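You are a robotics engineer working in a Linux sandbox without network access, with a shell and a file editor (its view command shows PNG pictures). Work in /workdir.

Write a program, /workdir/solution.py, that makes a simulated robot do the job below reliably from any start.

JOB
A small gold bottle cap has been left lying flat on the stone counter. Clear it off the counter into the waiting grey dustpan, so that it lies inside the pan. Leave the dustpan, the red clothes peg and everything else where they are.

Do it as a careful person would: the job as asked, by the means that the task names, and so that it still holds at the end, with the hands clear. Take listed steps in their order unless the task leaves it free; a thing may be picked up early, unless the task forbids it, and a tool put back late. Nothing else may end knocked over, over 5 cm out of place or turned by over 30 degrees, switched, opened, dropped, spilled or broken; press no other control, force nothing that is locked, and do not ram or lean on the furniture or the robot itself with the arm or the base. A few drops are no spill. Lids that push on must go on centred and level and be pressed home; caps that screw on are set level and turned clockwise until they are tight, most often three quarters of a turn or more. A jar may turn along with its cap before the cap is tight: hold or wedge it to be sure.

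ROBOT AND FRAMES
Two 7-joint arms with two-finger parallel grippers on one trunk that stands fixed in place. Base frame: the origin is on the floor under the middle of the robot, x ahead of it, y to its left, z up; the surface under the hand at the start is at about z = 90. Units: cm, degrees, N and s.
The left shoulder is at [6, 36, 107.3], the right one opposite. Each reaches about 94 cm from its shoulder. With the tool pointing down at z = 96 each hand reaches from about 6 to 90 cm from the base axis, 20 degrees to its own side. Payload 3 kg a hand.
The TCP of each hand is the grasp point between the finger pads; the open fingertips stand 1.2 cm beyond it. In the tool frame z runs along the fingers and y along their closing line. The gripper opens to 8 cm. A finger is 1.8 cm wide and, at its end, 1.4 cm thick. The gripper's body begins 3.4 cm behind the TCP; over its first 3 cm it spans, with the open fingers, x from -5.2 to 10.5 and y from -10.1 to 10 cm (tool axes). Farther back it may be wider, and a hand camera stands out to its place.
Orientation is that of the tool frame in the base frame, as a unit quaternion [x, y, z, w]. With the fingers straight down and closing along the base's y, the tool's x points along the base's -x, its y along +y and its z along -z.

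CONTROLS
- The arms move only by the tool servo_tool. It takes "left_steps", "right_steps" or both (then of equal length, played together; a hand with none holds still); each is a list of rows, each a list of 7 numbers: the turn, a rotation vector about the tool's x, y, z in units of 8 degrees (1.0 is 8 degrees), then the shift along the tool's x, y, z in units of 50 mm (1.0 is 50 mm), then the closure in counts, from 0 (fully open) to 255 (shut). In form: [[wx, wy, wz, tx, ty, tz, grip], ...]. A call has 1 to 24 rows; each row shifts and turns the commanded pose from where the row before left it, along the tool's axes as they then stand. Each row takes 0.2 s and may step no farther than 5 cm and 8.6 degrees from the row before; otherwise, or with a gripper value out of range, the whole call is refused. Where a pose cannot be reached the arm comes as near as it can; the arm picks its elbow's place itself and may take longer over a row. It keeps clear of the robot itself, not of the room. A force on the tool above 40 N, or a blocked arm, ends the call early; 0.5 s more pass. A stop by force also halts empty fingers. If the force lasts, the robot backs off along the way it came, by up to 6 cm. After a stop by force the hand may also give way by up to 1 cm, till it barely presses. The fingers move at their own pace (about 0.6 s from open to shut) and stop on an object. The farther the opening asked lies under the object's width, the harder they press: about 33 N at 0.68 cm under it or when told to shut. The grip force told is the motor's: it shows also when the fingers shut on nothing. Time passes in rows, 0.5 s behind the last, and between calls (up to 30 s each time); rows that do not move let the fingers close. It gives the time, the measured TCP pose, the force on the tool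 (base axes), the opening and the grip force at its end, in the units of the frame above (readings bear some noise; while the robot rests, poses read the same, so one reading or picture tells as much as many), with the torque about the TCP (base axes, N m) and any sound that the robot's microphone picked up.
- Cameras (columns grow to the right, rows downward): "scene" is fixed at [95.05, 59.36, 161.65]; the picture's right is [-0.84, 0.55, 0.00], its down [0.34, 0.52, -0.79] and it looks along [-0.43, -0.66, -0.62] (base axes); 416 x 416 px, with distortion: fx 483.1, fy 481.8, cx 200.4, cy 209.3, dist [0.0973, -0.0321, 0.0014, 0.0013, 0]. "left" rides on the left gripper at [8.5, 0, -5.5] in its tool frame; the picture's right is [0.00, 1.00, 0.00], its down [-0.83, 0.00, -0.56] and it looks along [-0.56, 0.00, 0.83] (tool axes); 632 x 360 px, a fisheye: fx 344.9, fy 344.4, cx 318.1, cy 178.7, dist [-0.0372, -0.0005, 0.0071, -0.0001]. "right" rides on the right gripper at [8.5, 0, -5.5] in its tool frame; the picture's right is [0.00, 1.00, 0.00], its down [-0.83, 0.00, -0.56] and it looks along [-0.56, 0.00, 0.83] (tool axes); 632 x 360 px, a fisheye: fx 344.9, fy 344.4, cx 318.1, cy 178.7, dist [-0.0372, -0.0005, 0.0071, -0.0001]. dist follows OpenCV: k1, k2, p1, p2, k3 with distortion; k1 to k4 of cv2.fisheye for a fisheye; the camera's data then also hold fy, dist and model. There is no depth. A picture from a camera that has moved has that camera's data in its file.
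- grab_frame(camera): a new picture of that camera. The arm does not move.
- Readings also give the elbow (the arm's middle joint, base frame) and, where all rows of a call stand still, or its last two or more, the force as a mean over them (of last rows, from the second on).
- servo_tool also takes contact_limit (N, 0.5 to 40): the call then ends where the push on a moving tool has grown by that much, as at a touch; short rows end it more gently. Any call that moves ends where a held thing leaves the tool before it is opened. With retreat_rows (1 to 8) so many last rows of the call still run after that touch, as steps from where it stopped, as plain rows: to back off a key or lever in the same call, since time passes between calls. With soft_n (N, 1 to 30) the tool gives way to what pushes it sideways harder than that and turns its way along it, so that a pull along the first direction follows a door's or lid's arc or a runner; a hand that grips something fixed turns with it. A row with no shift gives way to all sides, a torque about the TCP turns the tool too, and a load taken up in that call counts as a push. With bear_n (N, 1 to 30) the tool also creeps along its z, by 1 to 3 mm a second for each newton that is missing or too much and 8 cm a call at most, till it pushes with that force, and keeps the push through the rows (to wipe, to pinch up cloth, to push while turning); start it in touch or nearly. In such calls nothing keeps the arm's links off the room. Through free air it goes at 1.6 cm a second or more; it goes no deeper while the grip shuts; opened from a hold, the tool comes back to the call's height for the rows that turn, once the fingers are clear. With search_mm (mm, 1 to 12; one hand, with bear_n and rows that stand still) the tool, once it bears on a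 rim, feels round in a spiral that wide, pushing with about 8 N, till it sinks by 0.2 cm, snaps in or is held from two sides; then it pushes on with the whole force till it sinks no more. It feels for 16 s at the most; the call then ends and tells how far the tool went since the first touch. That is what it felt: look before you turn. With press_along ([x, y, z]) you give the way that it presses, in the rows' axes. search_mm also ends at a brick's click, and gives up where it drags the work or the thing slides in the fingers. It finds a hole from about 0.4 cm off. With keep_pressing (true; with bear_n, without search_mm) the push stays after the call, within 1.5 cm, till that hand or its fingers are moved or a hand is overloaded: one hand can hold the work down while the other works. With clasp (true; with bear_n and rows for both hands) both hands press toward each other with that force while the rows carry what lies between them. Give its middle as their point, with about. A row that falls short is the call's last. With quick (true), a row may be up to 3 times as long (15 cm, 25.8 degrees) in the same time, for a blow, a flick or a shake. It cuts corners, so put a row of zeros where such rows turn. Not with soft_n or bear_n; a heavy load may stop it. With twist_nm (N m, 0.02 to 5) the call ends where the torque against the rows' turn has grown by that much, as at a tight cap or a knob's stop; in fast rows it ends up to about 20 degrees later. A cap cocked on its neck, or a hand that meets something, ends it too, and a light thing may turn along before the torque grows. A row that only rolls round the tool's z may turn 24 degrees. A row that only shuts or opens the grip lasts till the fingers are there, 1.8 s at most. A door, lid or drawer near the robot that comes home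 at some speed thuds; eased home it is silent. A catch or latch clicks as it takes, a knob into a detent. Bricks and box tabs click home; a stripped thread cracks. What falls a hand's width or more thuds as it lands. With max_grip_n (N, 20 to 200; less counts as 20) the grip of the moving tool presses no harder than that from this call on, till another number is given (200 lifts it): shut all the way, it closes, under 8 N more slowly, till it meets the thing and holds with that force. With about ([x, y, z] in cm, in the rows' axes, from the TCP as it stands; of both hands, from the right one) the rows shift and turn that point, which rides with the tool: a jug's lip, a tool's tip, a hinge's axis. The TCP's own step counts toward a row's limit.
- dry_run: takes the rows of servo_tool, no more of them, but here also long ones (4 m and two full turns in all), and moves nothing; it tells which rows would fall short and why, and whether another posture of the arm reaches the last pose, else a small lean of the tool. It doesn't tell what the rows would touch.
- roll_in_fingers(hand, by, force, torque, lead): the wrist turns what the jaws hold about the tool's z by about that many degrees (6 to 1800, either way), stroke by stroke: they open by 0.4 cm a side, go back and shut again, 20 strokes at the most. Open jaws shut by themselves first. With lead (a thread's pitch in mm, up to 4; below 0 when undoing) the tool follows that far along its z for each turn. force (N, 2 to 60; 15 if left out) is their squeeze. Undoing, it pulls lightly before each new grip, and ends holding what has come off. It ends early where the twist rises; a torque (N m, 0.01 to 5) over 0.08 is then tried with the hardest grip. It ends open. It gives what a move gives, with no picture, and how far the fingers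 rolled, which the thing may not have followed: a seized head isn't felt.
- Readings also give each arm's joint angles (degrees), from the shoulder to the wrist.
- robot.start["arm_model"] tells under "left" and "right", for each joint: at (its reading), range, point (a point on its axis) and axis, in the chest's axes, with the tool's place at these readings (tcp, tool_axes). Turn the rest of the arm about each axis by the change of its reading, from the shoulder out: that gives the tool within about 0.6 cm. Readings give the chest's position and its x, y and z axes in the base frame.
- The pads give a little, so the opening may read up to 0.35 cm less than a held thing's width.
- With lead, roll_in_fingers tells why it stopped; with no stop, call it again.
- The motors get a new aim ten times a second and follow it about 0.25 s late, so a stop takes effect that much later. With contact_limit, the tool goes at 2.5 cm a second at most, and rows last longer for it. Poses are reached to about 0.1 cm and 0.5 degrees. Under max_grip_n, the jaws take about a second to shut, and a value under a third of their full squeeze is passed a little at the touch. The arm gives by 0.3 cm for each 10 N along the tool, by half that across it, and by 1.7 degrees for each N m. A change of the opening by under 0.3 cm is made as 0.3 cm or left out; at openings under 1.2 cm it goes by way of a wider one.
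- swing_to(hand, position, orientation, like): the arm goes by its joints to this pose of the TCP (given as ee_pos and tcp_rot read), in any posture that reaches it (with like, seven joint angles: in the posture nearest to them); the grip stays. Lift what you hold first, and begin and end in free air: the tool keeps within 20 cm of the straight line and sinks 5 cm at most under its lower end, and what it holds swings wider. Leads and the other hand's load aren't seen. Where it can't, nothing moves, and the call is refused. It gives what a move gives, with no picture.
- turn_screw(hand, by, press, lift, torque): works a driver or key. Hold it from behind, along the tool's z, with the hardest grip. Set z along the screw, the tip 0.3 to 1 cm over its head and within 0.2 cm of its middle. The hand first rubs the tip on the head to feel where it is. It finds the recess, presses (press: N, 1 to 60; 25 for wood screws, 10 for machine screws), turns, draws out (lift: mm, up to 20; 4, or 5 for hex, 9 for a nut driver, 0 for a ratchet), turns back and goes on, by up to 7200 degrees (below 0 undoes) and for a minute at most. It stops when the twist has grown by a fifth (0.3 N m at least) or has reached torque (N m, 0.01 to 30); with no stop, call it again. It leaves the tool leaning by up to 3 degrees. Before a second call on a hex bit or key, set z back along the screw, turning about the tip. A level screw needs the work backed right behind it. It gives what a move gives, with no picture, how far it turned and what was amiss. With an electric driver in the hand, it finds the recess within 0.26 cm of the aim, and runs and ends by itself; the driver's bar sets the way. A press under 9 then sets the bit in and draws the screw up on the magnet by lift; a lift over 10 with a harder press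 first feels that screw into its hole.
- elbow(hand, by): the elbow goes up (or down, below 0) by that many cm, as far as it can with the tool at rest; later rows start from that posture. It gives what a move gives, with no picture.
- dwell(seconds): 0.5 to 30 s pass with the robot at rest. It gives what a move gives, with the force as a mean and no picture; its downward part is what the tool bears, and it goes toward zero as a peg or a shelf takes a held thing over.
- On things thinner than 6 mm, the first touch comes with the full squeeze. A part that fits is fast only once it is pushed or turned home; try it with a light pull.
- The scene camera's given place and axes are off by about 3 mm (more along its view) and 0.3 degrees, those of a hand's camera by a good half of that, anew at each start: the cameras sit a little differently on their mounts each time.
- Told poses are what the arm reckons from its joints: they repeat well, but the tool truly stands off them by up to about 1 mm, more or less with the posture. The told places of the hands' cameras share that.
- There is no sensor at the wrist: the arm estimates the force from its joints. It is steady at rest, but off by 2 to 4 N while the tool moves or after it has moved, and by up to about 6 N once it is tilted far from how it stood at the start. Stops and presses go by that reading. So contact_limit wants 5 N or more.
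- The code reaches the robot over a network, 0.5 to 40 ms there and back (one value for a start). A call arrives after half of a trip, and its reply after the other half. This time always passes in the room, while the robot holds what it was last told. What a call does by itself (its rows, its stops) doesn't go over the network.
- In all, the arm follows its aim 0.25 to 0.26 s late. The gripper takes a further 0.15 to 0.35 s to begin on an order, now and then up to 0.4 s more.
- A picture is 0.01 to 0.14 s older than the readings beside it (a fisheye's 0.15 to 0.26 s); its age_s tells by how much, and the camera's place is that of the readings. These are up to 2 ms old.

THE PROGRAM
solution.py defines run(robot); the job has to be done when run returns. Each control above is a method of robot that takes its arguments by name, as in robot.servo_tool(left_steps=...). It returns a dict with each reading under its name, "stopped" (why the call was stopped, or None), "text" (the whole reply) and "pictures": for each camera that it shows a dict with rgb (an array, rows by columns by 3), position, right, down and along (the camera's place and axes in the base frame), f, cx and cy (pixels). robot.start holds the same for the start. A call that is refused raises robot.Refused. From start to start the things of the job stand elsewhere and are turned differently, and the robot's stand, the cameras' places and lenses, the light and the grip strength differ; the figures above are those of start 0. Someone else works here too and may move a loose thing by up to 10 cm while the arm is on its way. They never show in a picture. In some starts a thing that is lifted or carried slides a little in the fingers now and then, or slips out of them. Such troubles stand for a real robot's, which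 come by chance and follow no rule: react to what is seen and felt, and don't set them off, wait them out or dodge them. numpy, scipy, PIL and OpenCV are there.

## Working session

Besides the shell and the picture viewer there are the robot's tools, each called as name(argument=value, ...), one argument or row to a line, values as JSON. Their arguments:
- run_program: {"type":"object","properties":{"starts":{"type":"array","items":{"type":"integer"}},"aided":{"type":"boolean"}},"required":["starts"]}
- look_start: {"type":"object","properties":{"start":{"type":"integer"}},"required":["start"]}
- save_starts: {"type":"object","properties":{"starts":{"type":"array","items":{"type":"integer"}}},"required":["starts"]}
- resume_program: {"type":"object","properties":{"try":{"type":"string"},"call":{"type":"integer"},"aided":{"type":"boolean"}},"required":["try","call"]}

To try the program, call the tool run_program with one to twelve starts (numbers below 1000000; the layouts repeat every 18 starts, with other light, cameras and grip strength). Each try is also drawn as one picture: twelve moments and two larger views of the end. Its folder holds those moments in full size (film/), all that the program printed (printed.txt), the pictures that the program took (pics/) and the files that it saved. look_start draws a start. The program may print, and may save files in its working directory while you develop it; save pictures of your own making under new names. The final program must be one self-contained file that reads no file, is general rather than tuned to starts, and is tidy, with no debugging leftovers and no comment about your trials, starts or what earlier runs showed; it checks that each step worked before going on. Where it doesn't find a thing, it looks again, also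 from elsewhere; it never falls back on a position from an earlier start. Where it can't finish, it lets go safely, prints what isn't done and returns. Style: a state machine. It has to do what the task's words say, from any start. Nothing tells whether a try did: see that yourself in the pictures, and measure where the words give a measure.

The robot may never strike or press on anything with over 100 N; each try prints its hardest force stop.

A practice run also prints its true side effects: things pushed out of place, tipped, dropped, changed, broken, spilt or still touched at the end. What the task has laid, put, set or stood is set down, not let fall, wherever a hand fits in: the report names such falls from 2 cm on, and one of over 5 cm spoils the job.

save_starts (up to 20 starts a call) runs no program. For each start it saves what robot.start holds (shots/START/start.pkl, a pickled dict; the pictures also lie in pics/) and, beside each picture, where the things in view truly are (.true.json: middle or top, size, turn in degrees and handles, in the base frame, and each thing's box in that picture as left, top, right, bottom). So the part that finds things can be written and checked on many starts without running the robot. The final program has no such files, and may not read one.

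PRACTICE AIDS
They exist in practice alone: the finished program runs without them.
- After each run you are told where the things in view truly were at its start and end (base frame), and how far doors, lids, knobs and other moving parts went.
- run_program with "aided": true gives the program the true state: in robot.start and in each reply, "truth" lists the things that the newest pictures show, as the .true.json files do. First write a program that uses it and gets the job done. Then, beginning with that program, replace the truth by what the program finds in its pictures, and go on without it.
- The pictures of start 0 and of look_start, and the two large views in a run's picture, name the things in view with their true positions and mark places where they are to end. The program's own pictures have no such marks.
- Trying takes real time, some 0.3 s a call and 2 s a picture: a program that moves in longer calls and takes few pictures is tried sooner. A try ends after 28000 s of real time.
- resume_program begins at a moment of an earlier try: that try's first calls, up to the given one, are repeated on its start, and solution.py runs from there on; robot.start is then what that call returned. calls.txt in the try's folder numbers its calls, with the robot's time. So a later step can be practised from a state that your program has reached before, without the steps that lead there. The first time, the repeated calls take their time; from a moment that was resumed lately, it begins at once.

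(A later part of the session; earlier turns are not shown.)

View /tmp/m0.png

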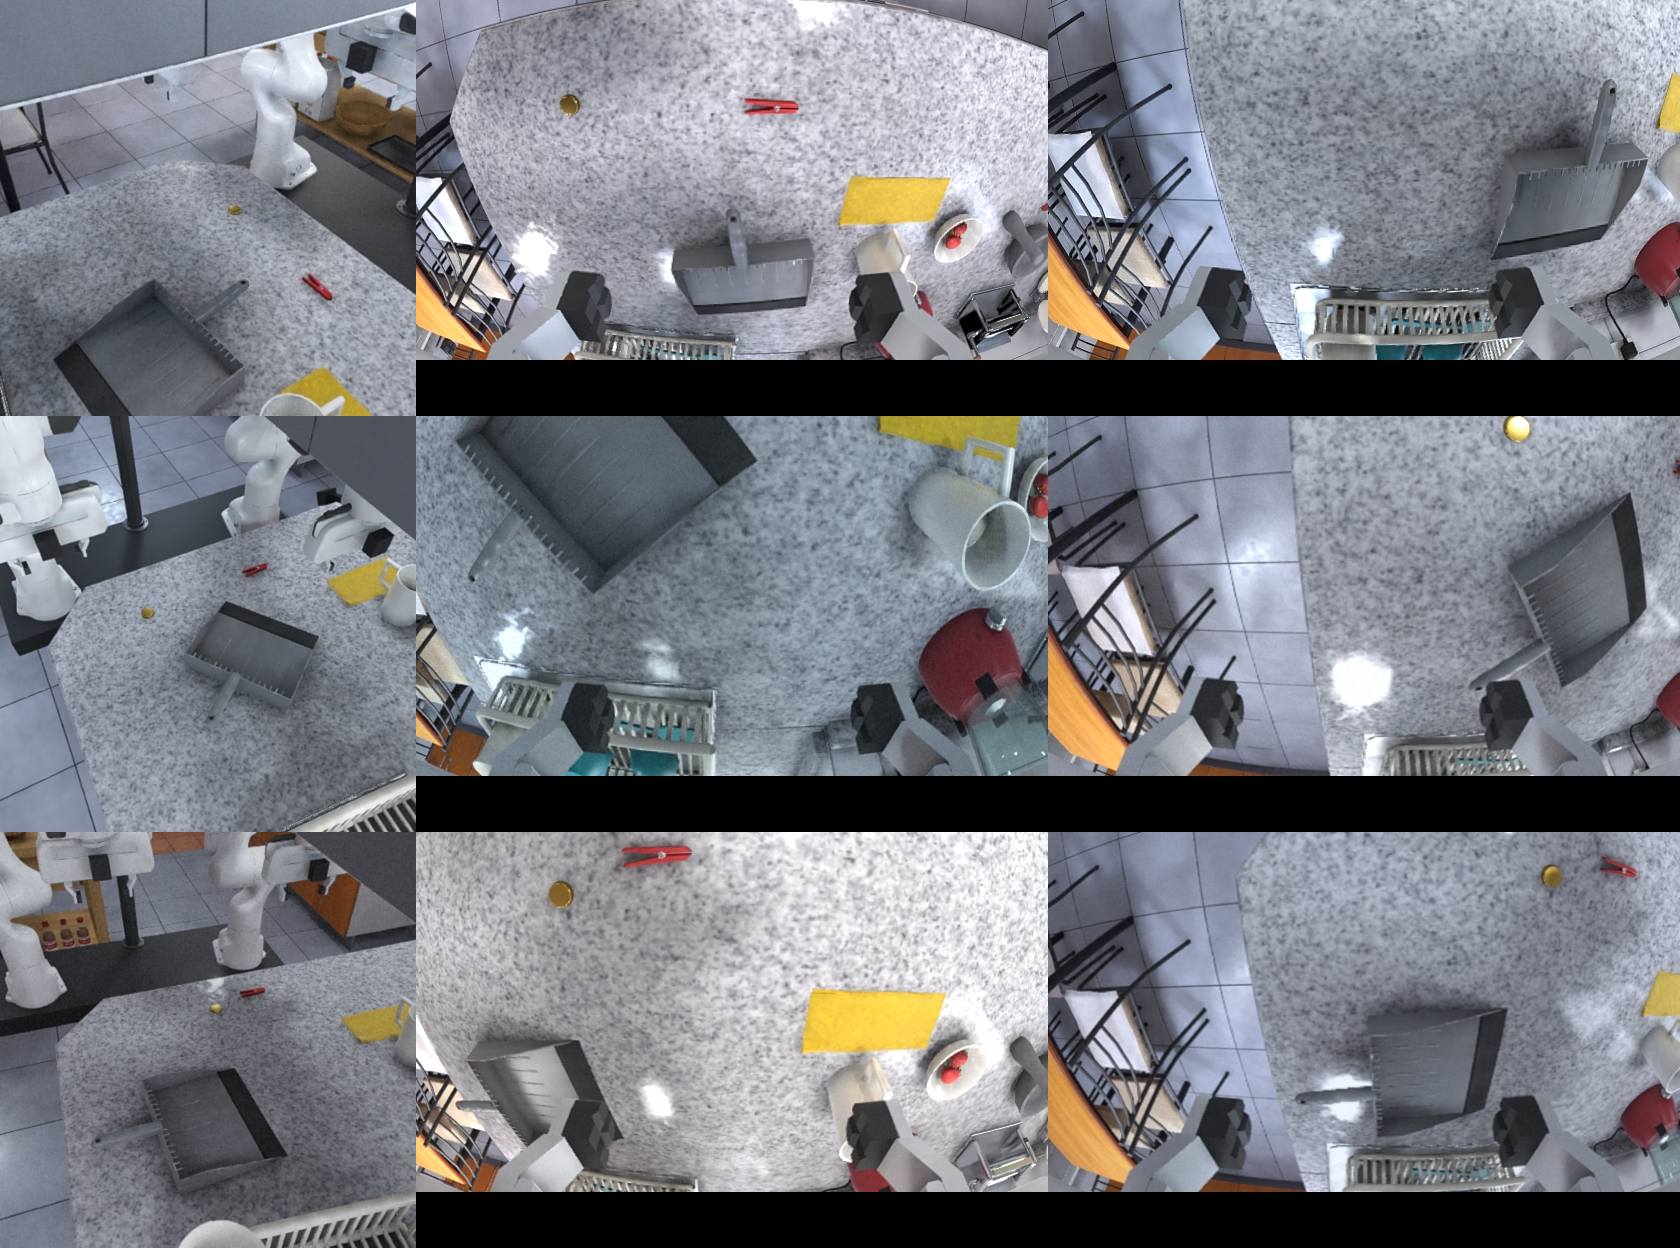

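View /tmp/m1.png

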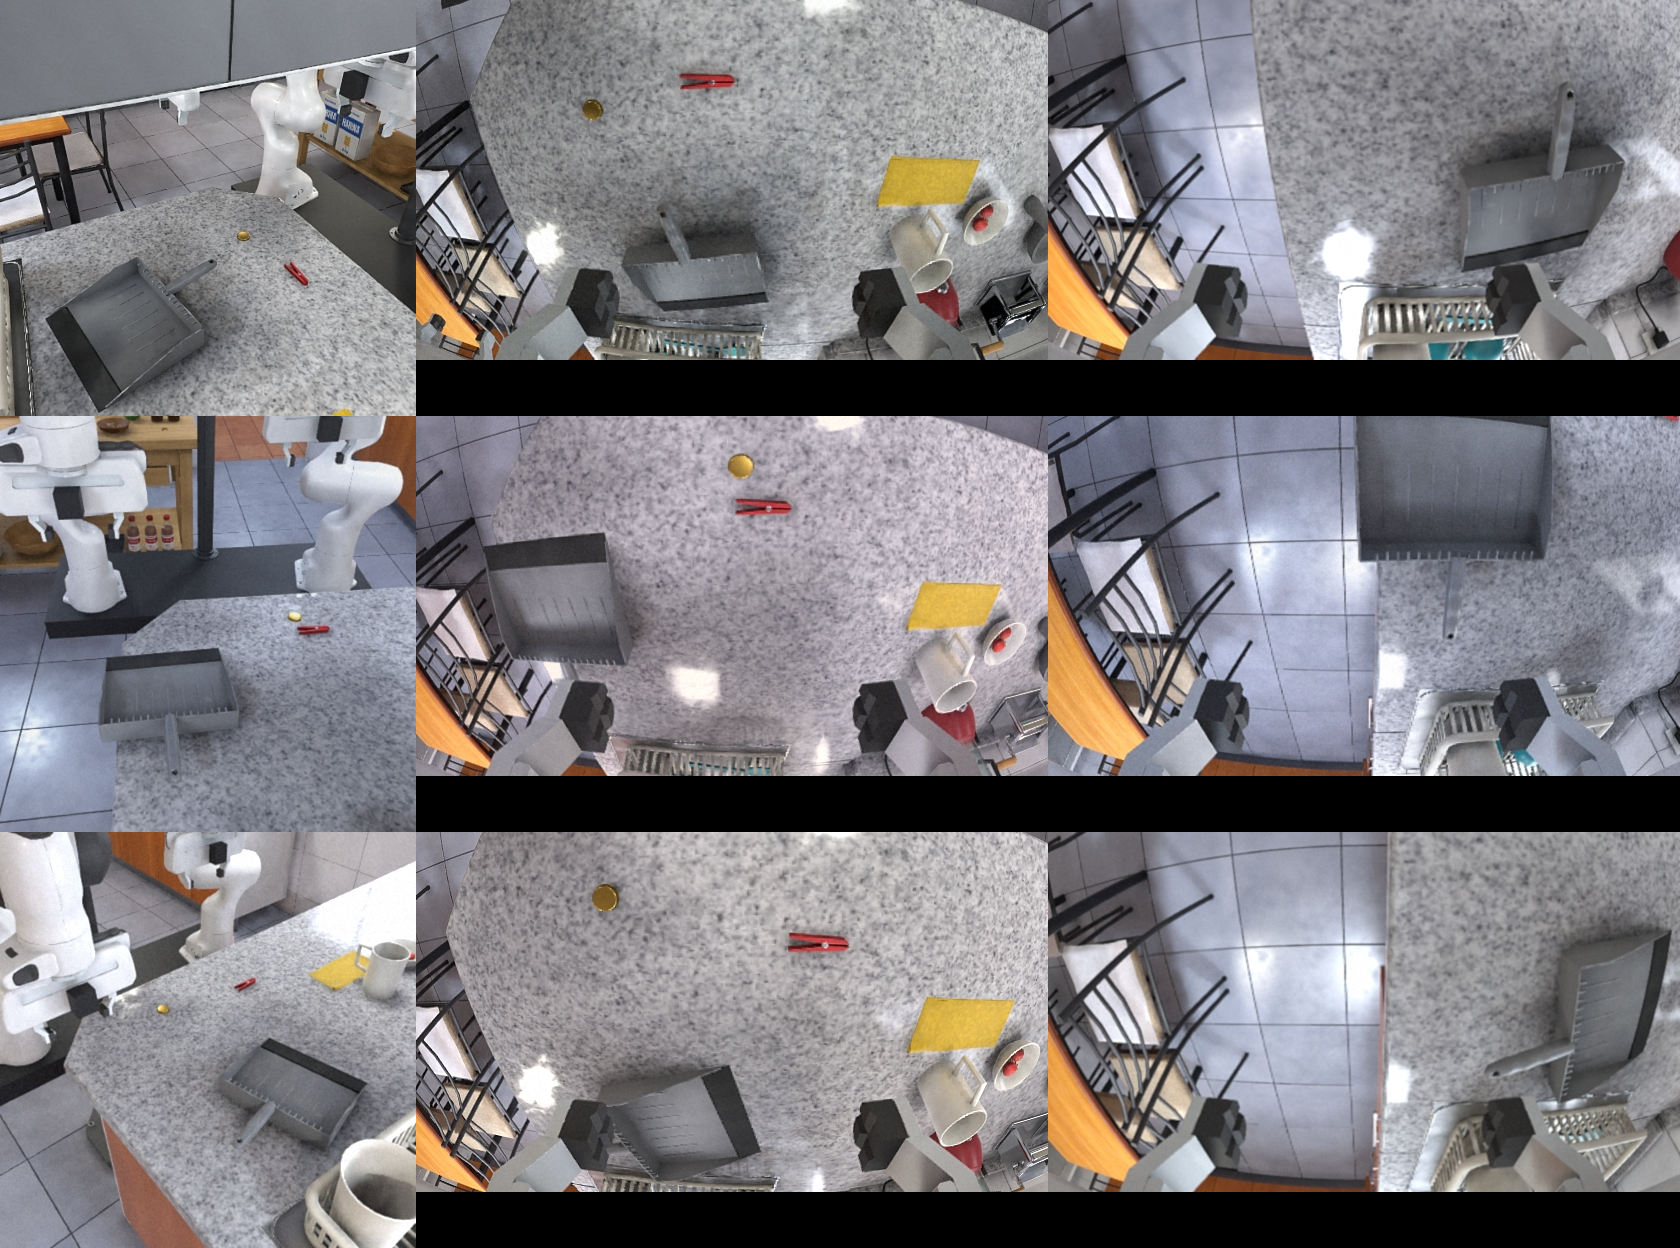

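View /tmp/m2.png

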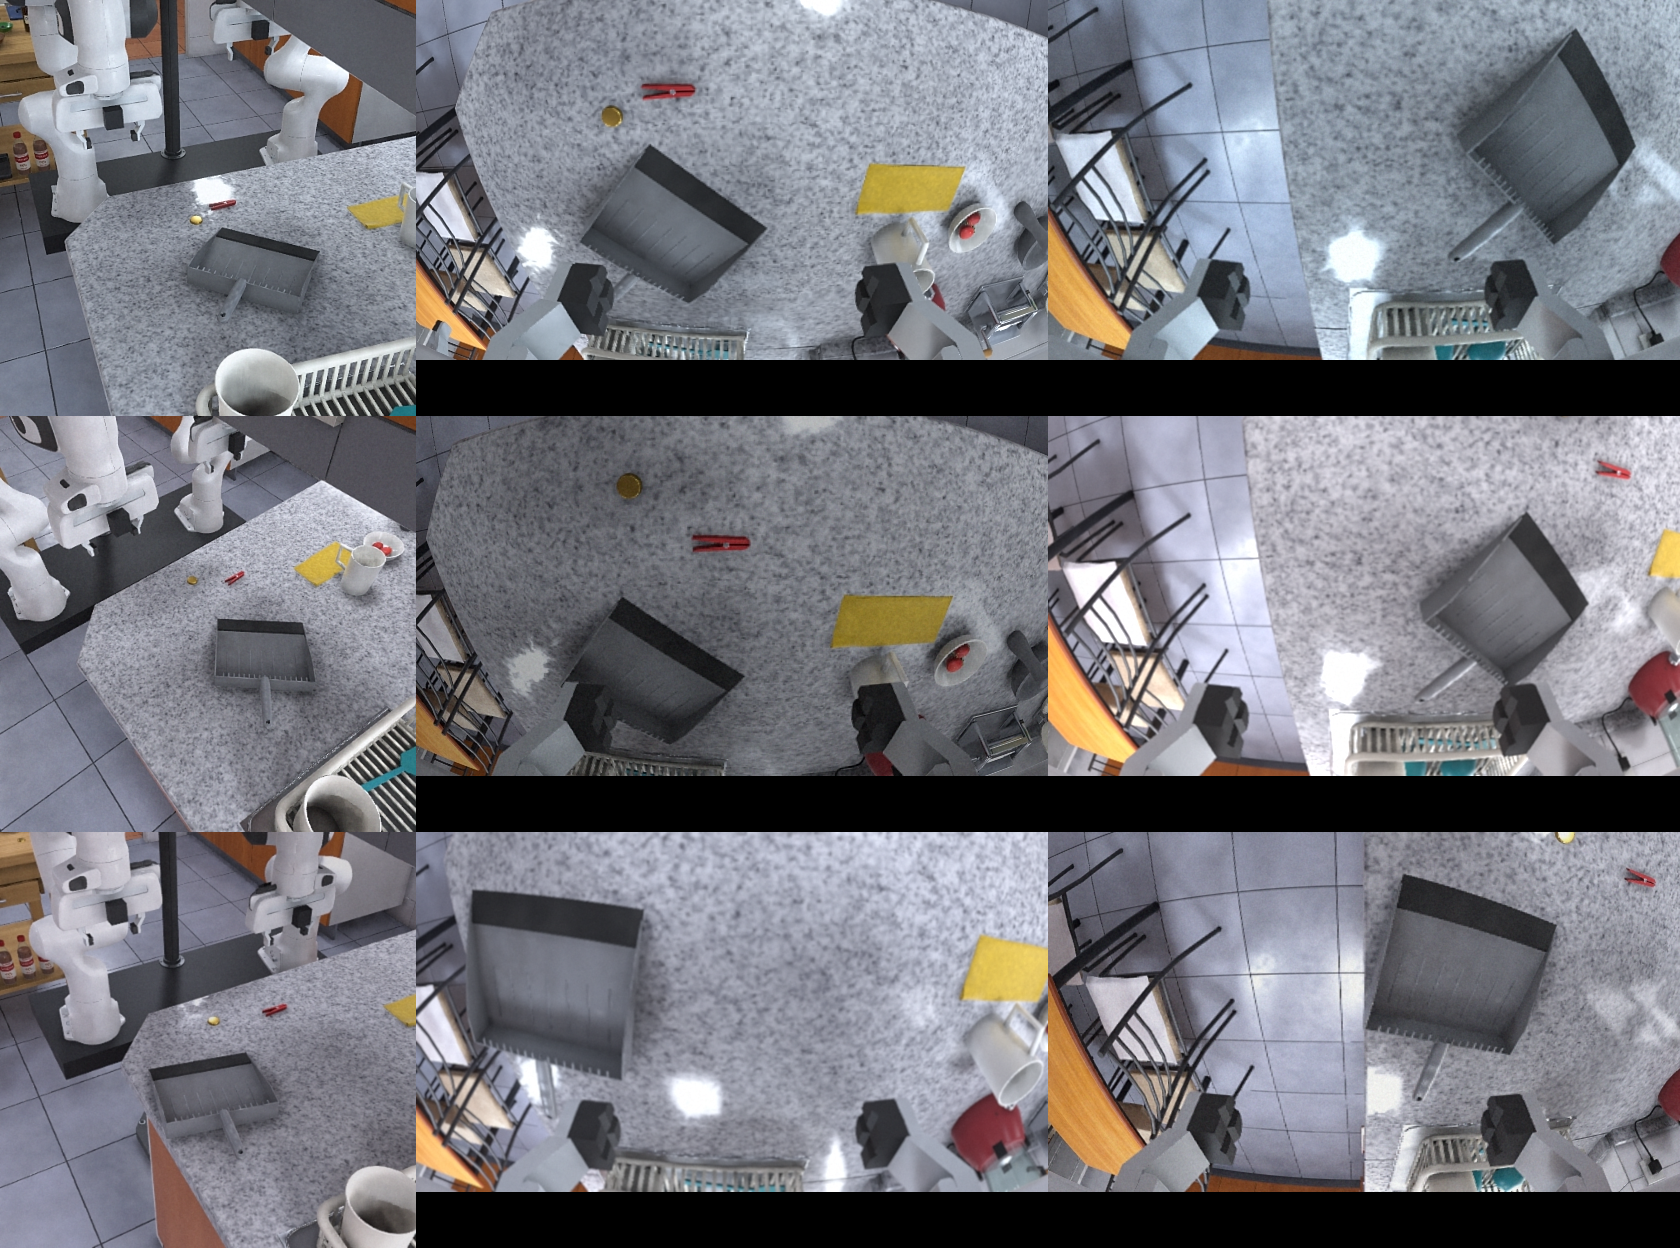

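View /tmp/m3.png

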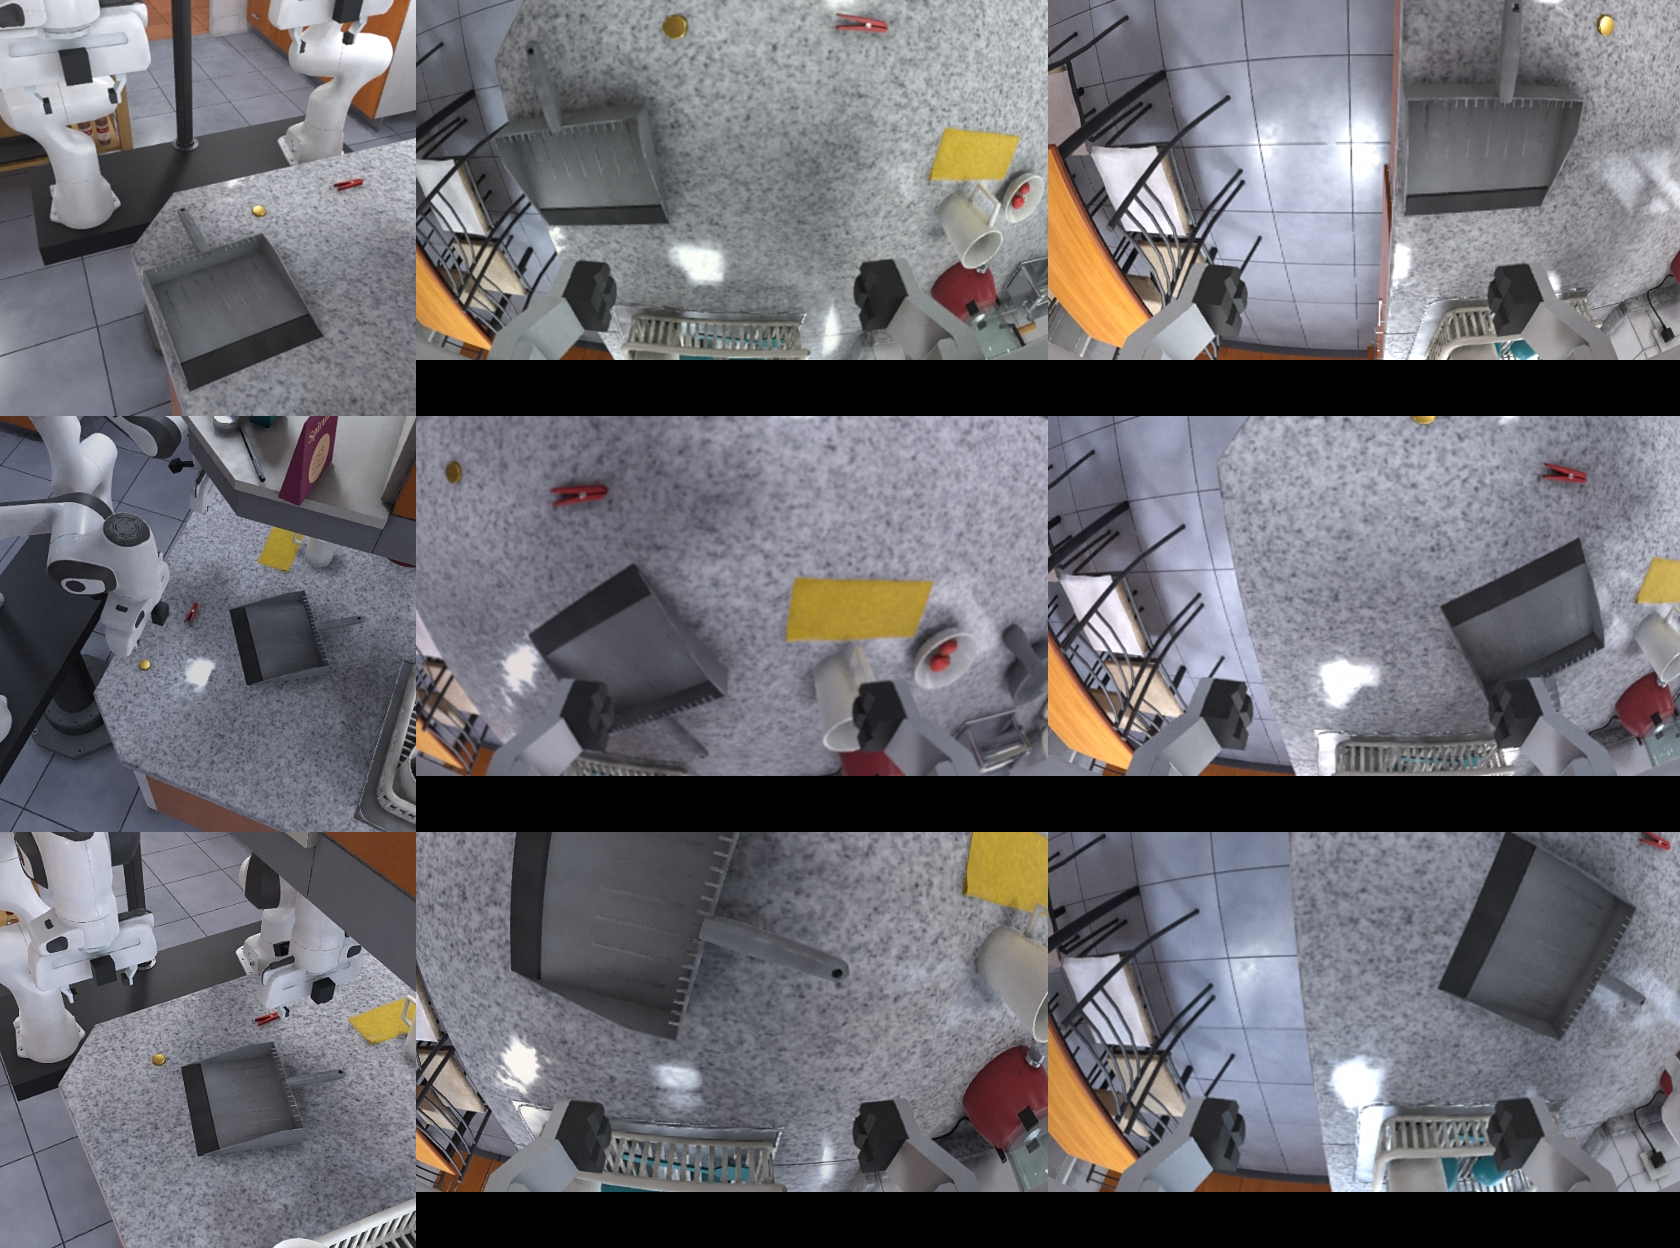

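View /tmp/m4.png

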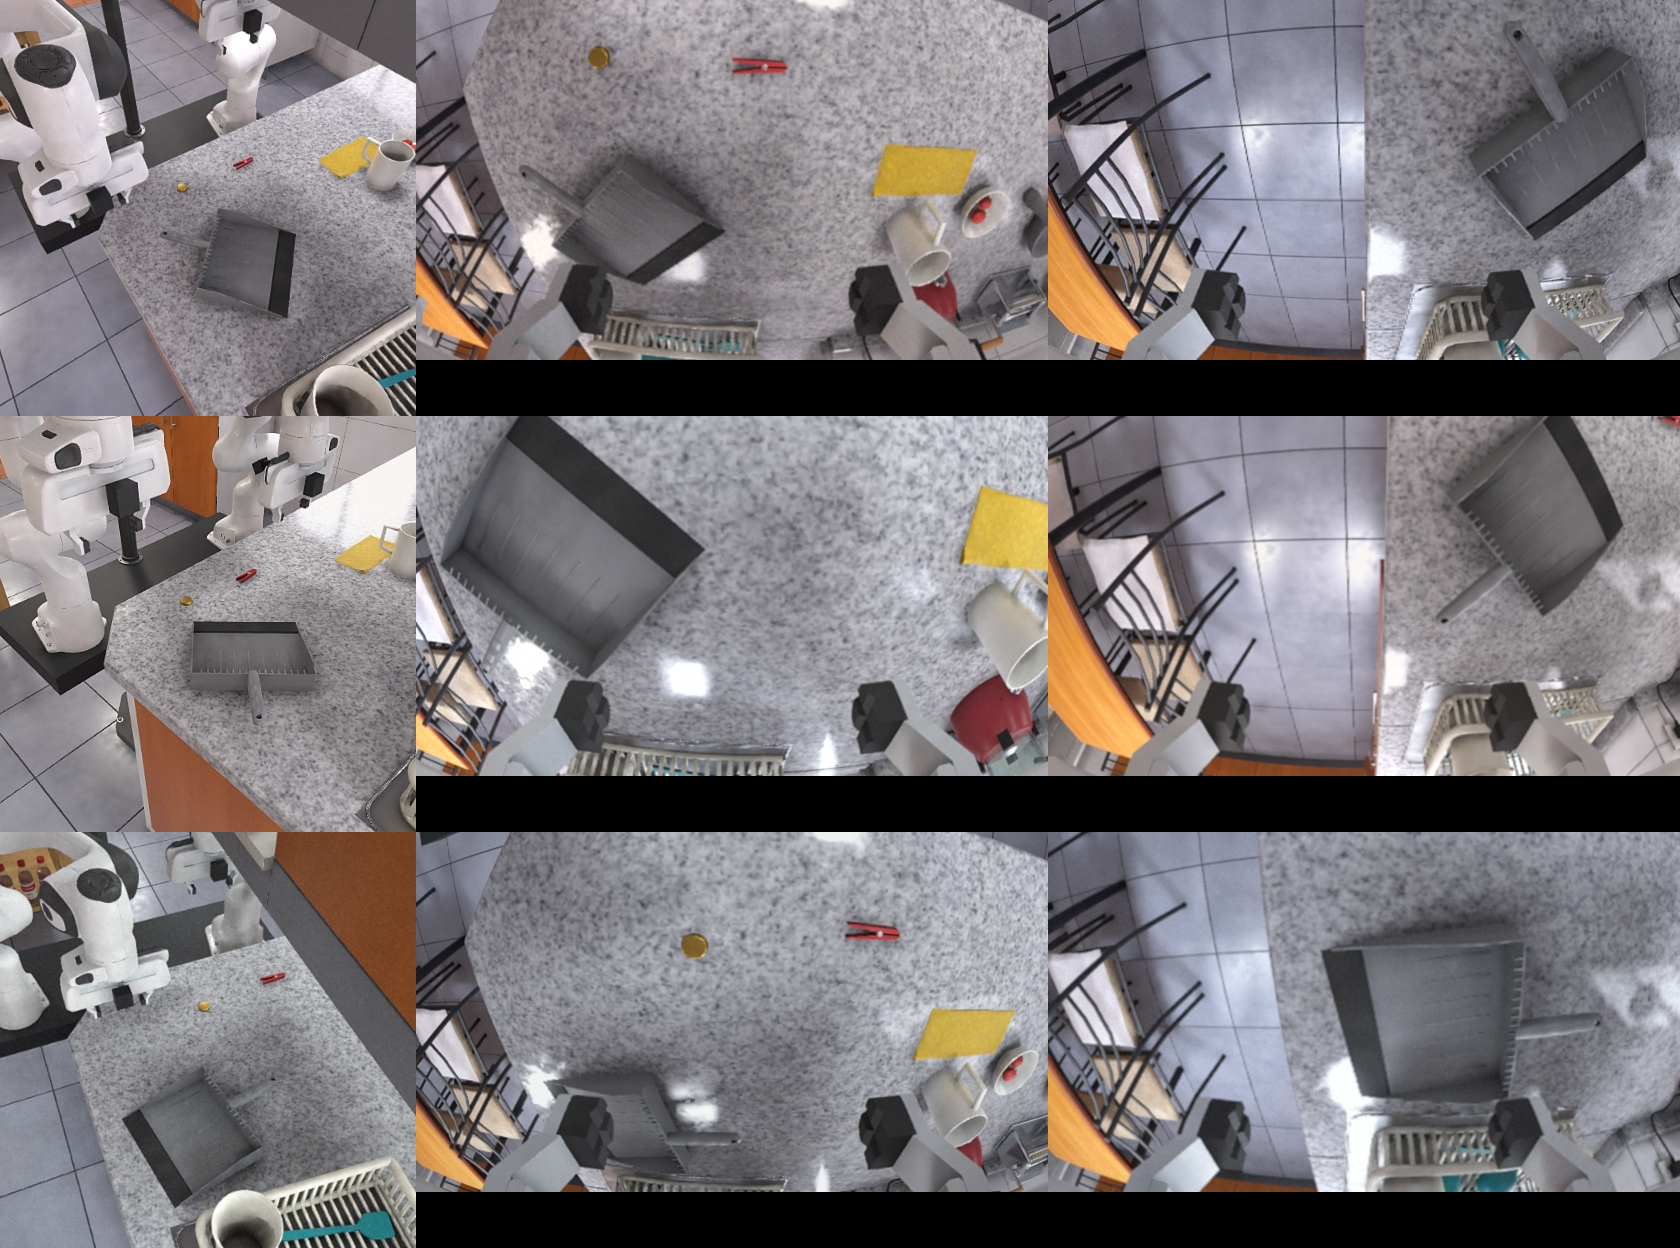

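View /tmp/m5.png

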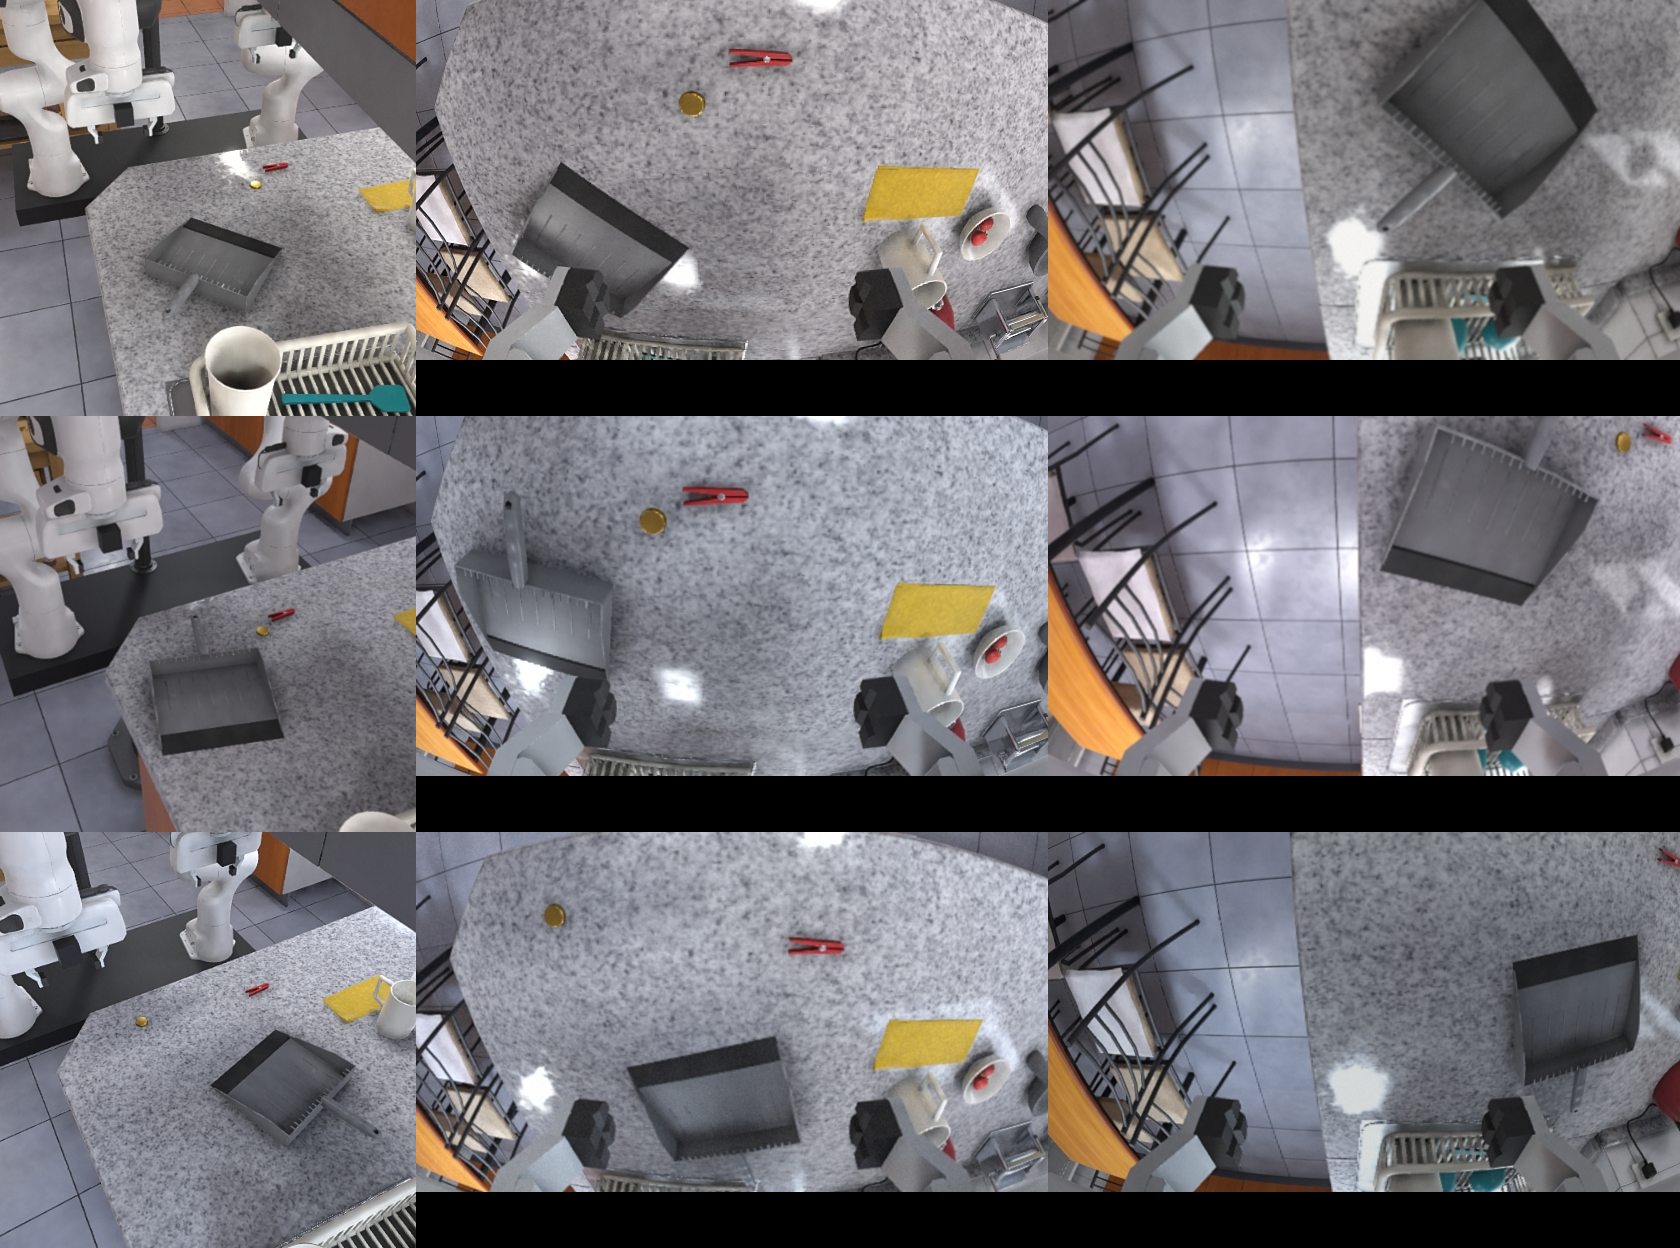

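```bash
cd /workdir; mkdir -p dev; cat > dev/common.py <<'E'
import pickle,json,glob
import numpy as np, cv2
def load(s):
    d=pickle.load(open(f'/workdir/shots/{s}/start.pkl','rb'))
    T={}
    for c in('scene','left','right'):
        for t in json.load(open(f'/workdir/shots/{s}/pics/000_{c}.true.json'))['things']: T[t['name']]=t
    return d,T
def project(p,P):
    P=np.asarray(P,float)
    d=P-np.asarray(p['position'])
    x=d@np.asarray(p['right']);y=d@np.asarray(p['down']);z=d@np.asarray(p['along'])
    k=p['dist']
    if p['model']=='fisheye':
        r=np.hypot(x,y)+1e-9;t=np.arctan2(r,z);t2=t*t
        s=t*(1+t2*(k[0]+t2*(k[1]+t2*(k[2]+t2*k[3]))))/r
        a,b=x*s,y*s
    else:
        x=x/z;y=y/z;r2=x*x+y*y;s=1+r2*(k[0]+r2*(k[1]+r2*k[4]))
        a=x*s+2*k[2]*x*y+k[3]*(r2+2*x*x);b=y*s+k[2]*(r2+2*y*y)+2*k[3]*x*y
    return np.stack([p['f']*a+p['cx'],p['fy']*b+p['cy']],-1)
def rays(p,uv):
    uv=np.asarray(uv,float).reshape(-1,1,2)
    K=np.array([[p['f'],0,p['cx']],[0,p['fy'],p['cy']],[0,0,1.]])
    D=np.asarray(p['dist'],float)
    n=(cv2.fisheye.undistortPoints(uv,K,D) if p['model']=='fisheye' else cv2.undistortPoints(uv,K,D)).reshape(-1,2)
    r=n[:,:1]*np.asarray(p['right'])+n[:,1:]*np.asarray(p['down'])+np.asarray(p['along'])
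    return r/np.linalg.norm(r,axis=1,keepdims=True)
def panworld(t,Q):
    Q=np.asarray(Q,float);a=np.radians(t['yaw']);c,s=np.cos(a),np.sin(a)
    return np.stack([t['centre'][0]+c*Q[...,0]-s*Q[...,1],t['centre'][1]+s*Q[...,0]+c*Q[...,1],90+Q[...,2]],-1)
E
cat > dev/rect.py <<'E'
from common import *
views=[(8,'left'),(8,'right'),(9,'right'),(16,'right'),(14,'right'),(11,'left')]
out=[]
for z in (0.3,5.0):
  row=[]
  for s,c in views:
    d,T=load(s);p=d['pictures'][c]
    u,v=np.meshgrid(np.arange(-20,20,.075),np.arange(-15,15,.075))
    uv=project(p,panworld(T['dustpan'],np.stack([u,v,u*0+z],-1))).astype(np.float32)
    im=cv2.remap(p['rgb'],uv[...,0],uv[...,1],cv2.INTER_CUBIC)
    im=np.clip(im*1.5,0,255).astype(np.uint8)
    for k in range(-20,21,5):
        for l in range(-15,16,5):
            cv2.drawMarker(im,(int((k+20)/.075),int((l+15)/.075)),(255,0,0) if k or l else (0,255,0),cv2.MARKER_CROSS,6)
    row.append(im)
  out+= [np.hstack(row[:3]),np.hstack(row[3:])]
cv2.imwrite('/tmp/r.png',np.vstack(out)[...,::-1])
E
cd dev; python3 rect.py
```

```text
(no output)
```

View /tmp/r.png

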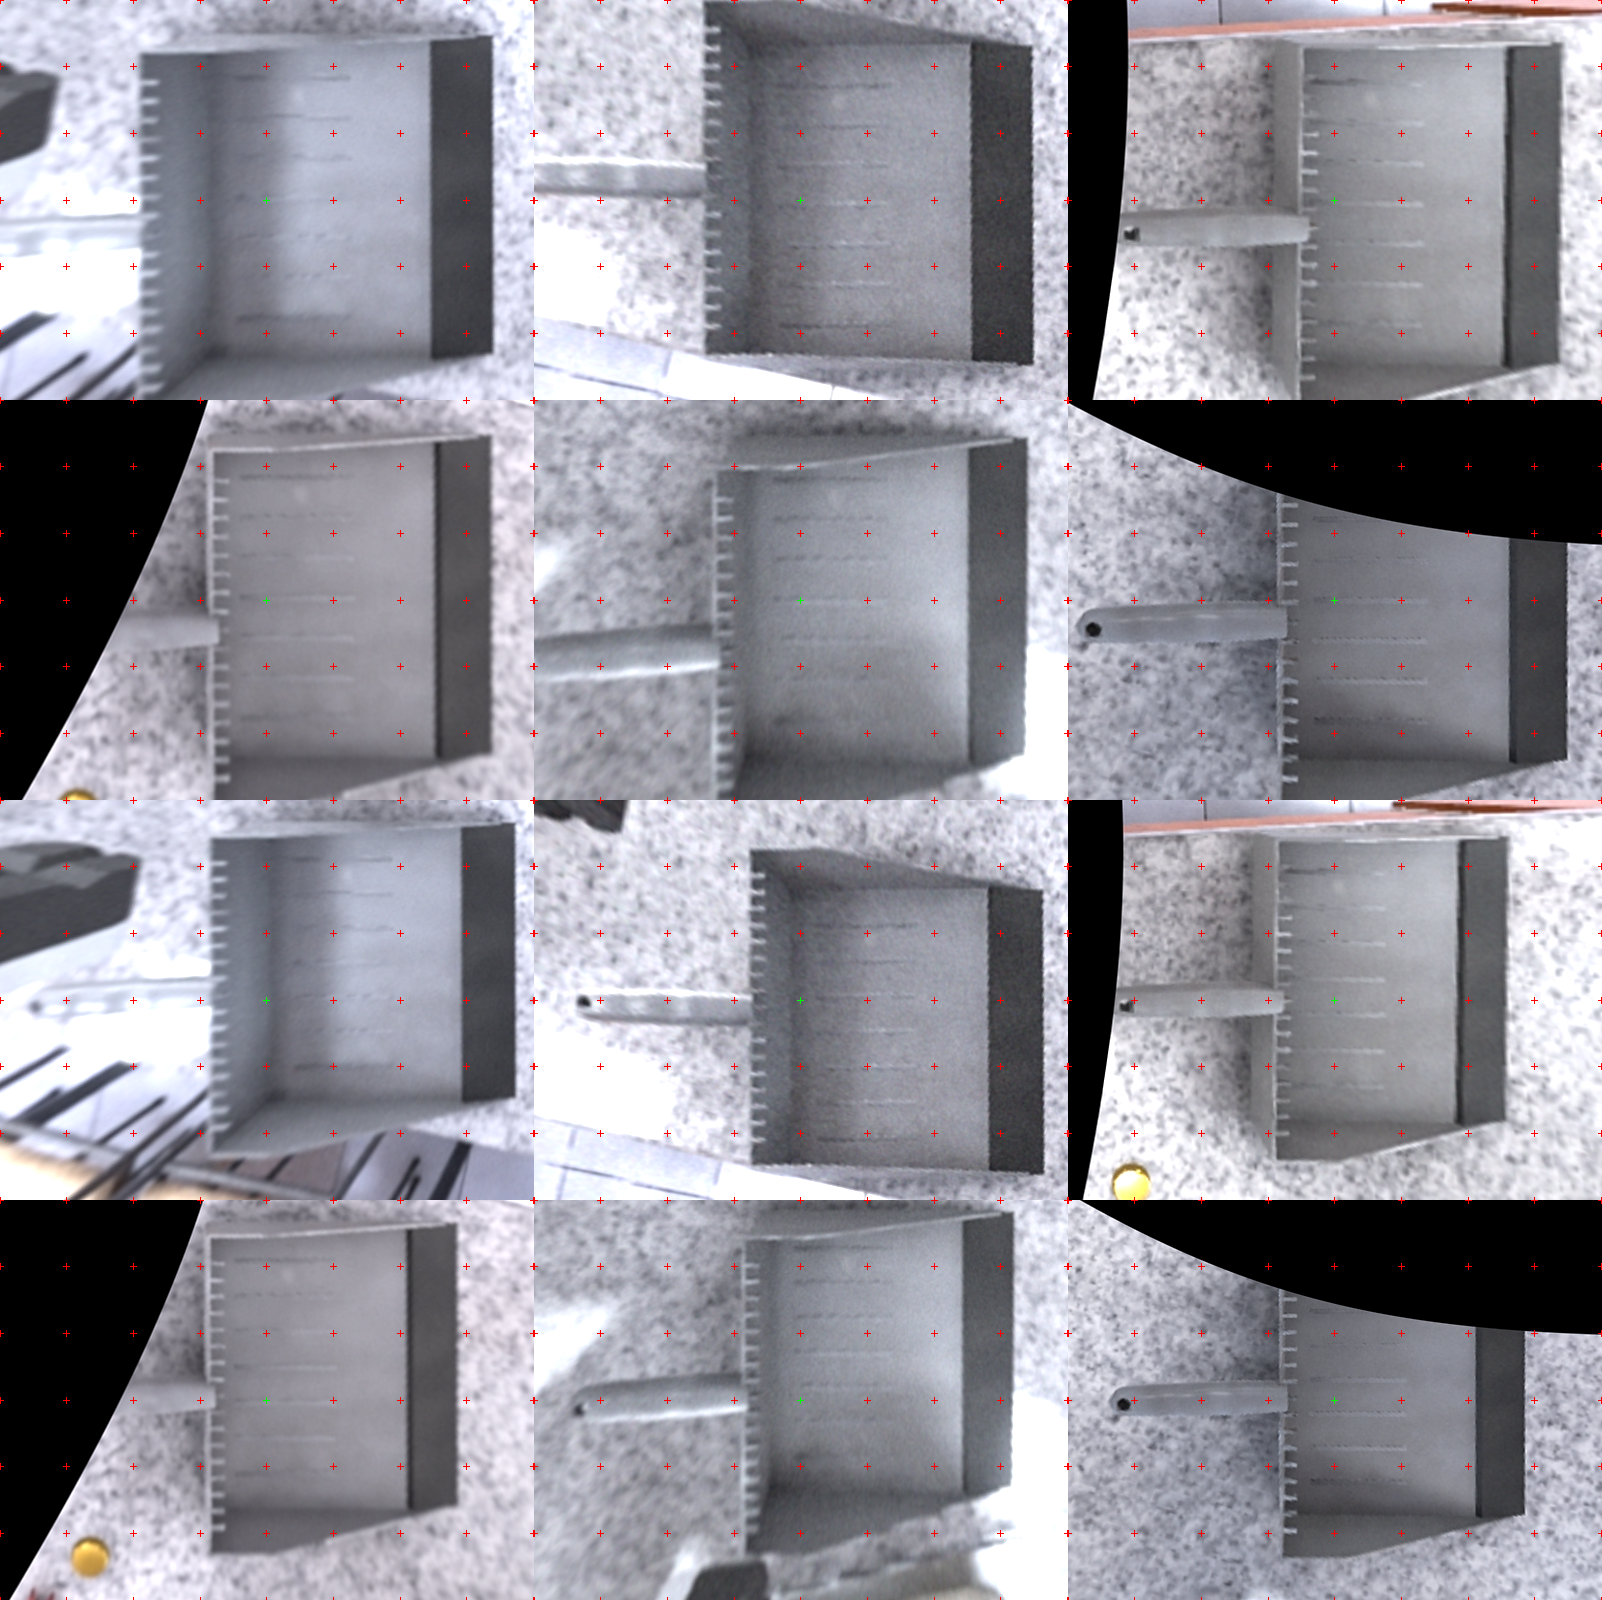

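```bash
cd /workdir/dev; cat > cab.py <<'E'
from common import *
# stand offset from the cloth's centroid
off={}
for s in range(18):
    d,T=load(s);p=d['pictures']['left']
    hsv=cv2.cvtColor(p['rgb'],cv2.COLOR_RGB2HSV)
    m=((hsv[...,0]>18)&(hsv[...,0]<35)&(hsv[...,1]>120)).astype(np.uint8)
    n,l,st,c=cv2.connectedComponentsWithStats(m)
    st[c[:,0]<330,4]=0;k=1+np.argmax(st[1:,4])
    uv=np.argwhere(l==k)[:,::-1];r=rays(p,uv);P=p['position']+r*((90.1-p['position'][2])/r[:,2:])
    print(s,np.percentile(P[:,0],99).round(1),np.percentile(P[:,1],1).round(1))
im=[cv2.resize(load(s)[0]['pictures']['scene']['rgb'],None,fx=2,fy=2) for s in (0,10,11,14)]
cv2.imwrite('/tmp/r.png',np.vstack([np.hstack(im[:2]),np.hstack(im[2:])])[...,::-1])
E
python3 cab.py
```

```text
0 61.5 29.9
1 56.6 30.1
2 71.1 39.9
3 56.3 40.1
4 65.7 45.2
5 56.1 35.1
6 60.9 25.1
7 66.2 30.1
8 61.2 30.4
9 61.1 39.7
10 71.0 35.2
11 56.2 29.8
12 56.0 34.7
13 56.1 25.0
14 56.0 45.4
15 61.2 39.9
16 61.0 40.3
17 66.3 40.1
```

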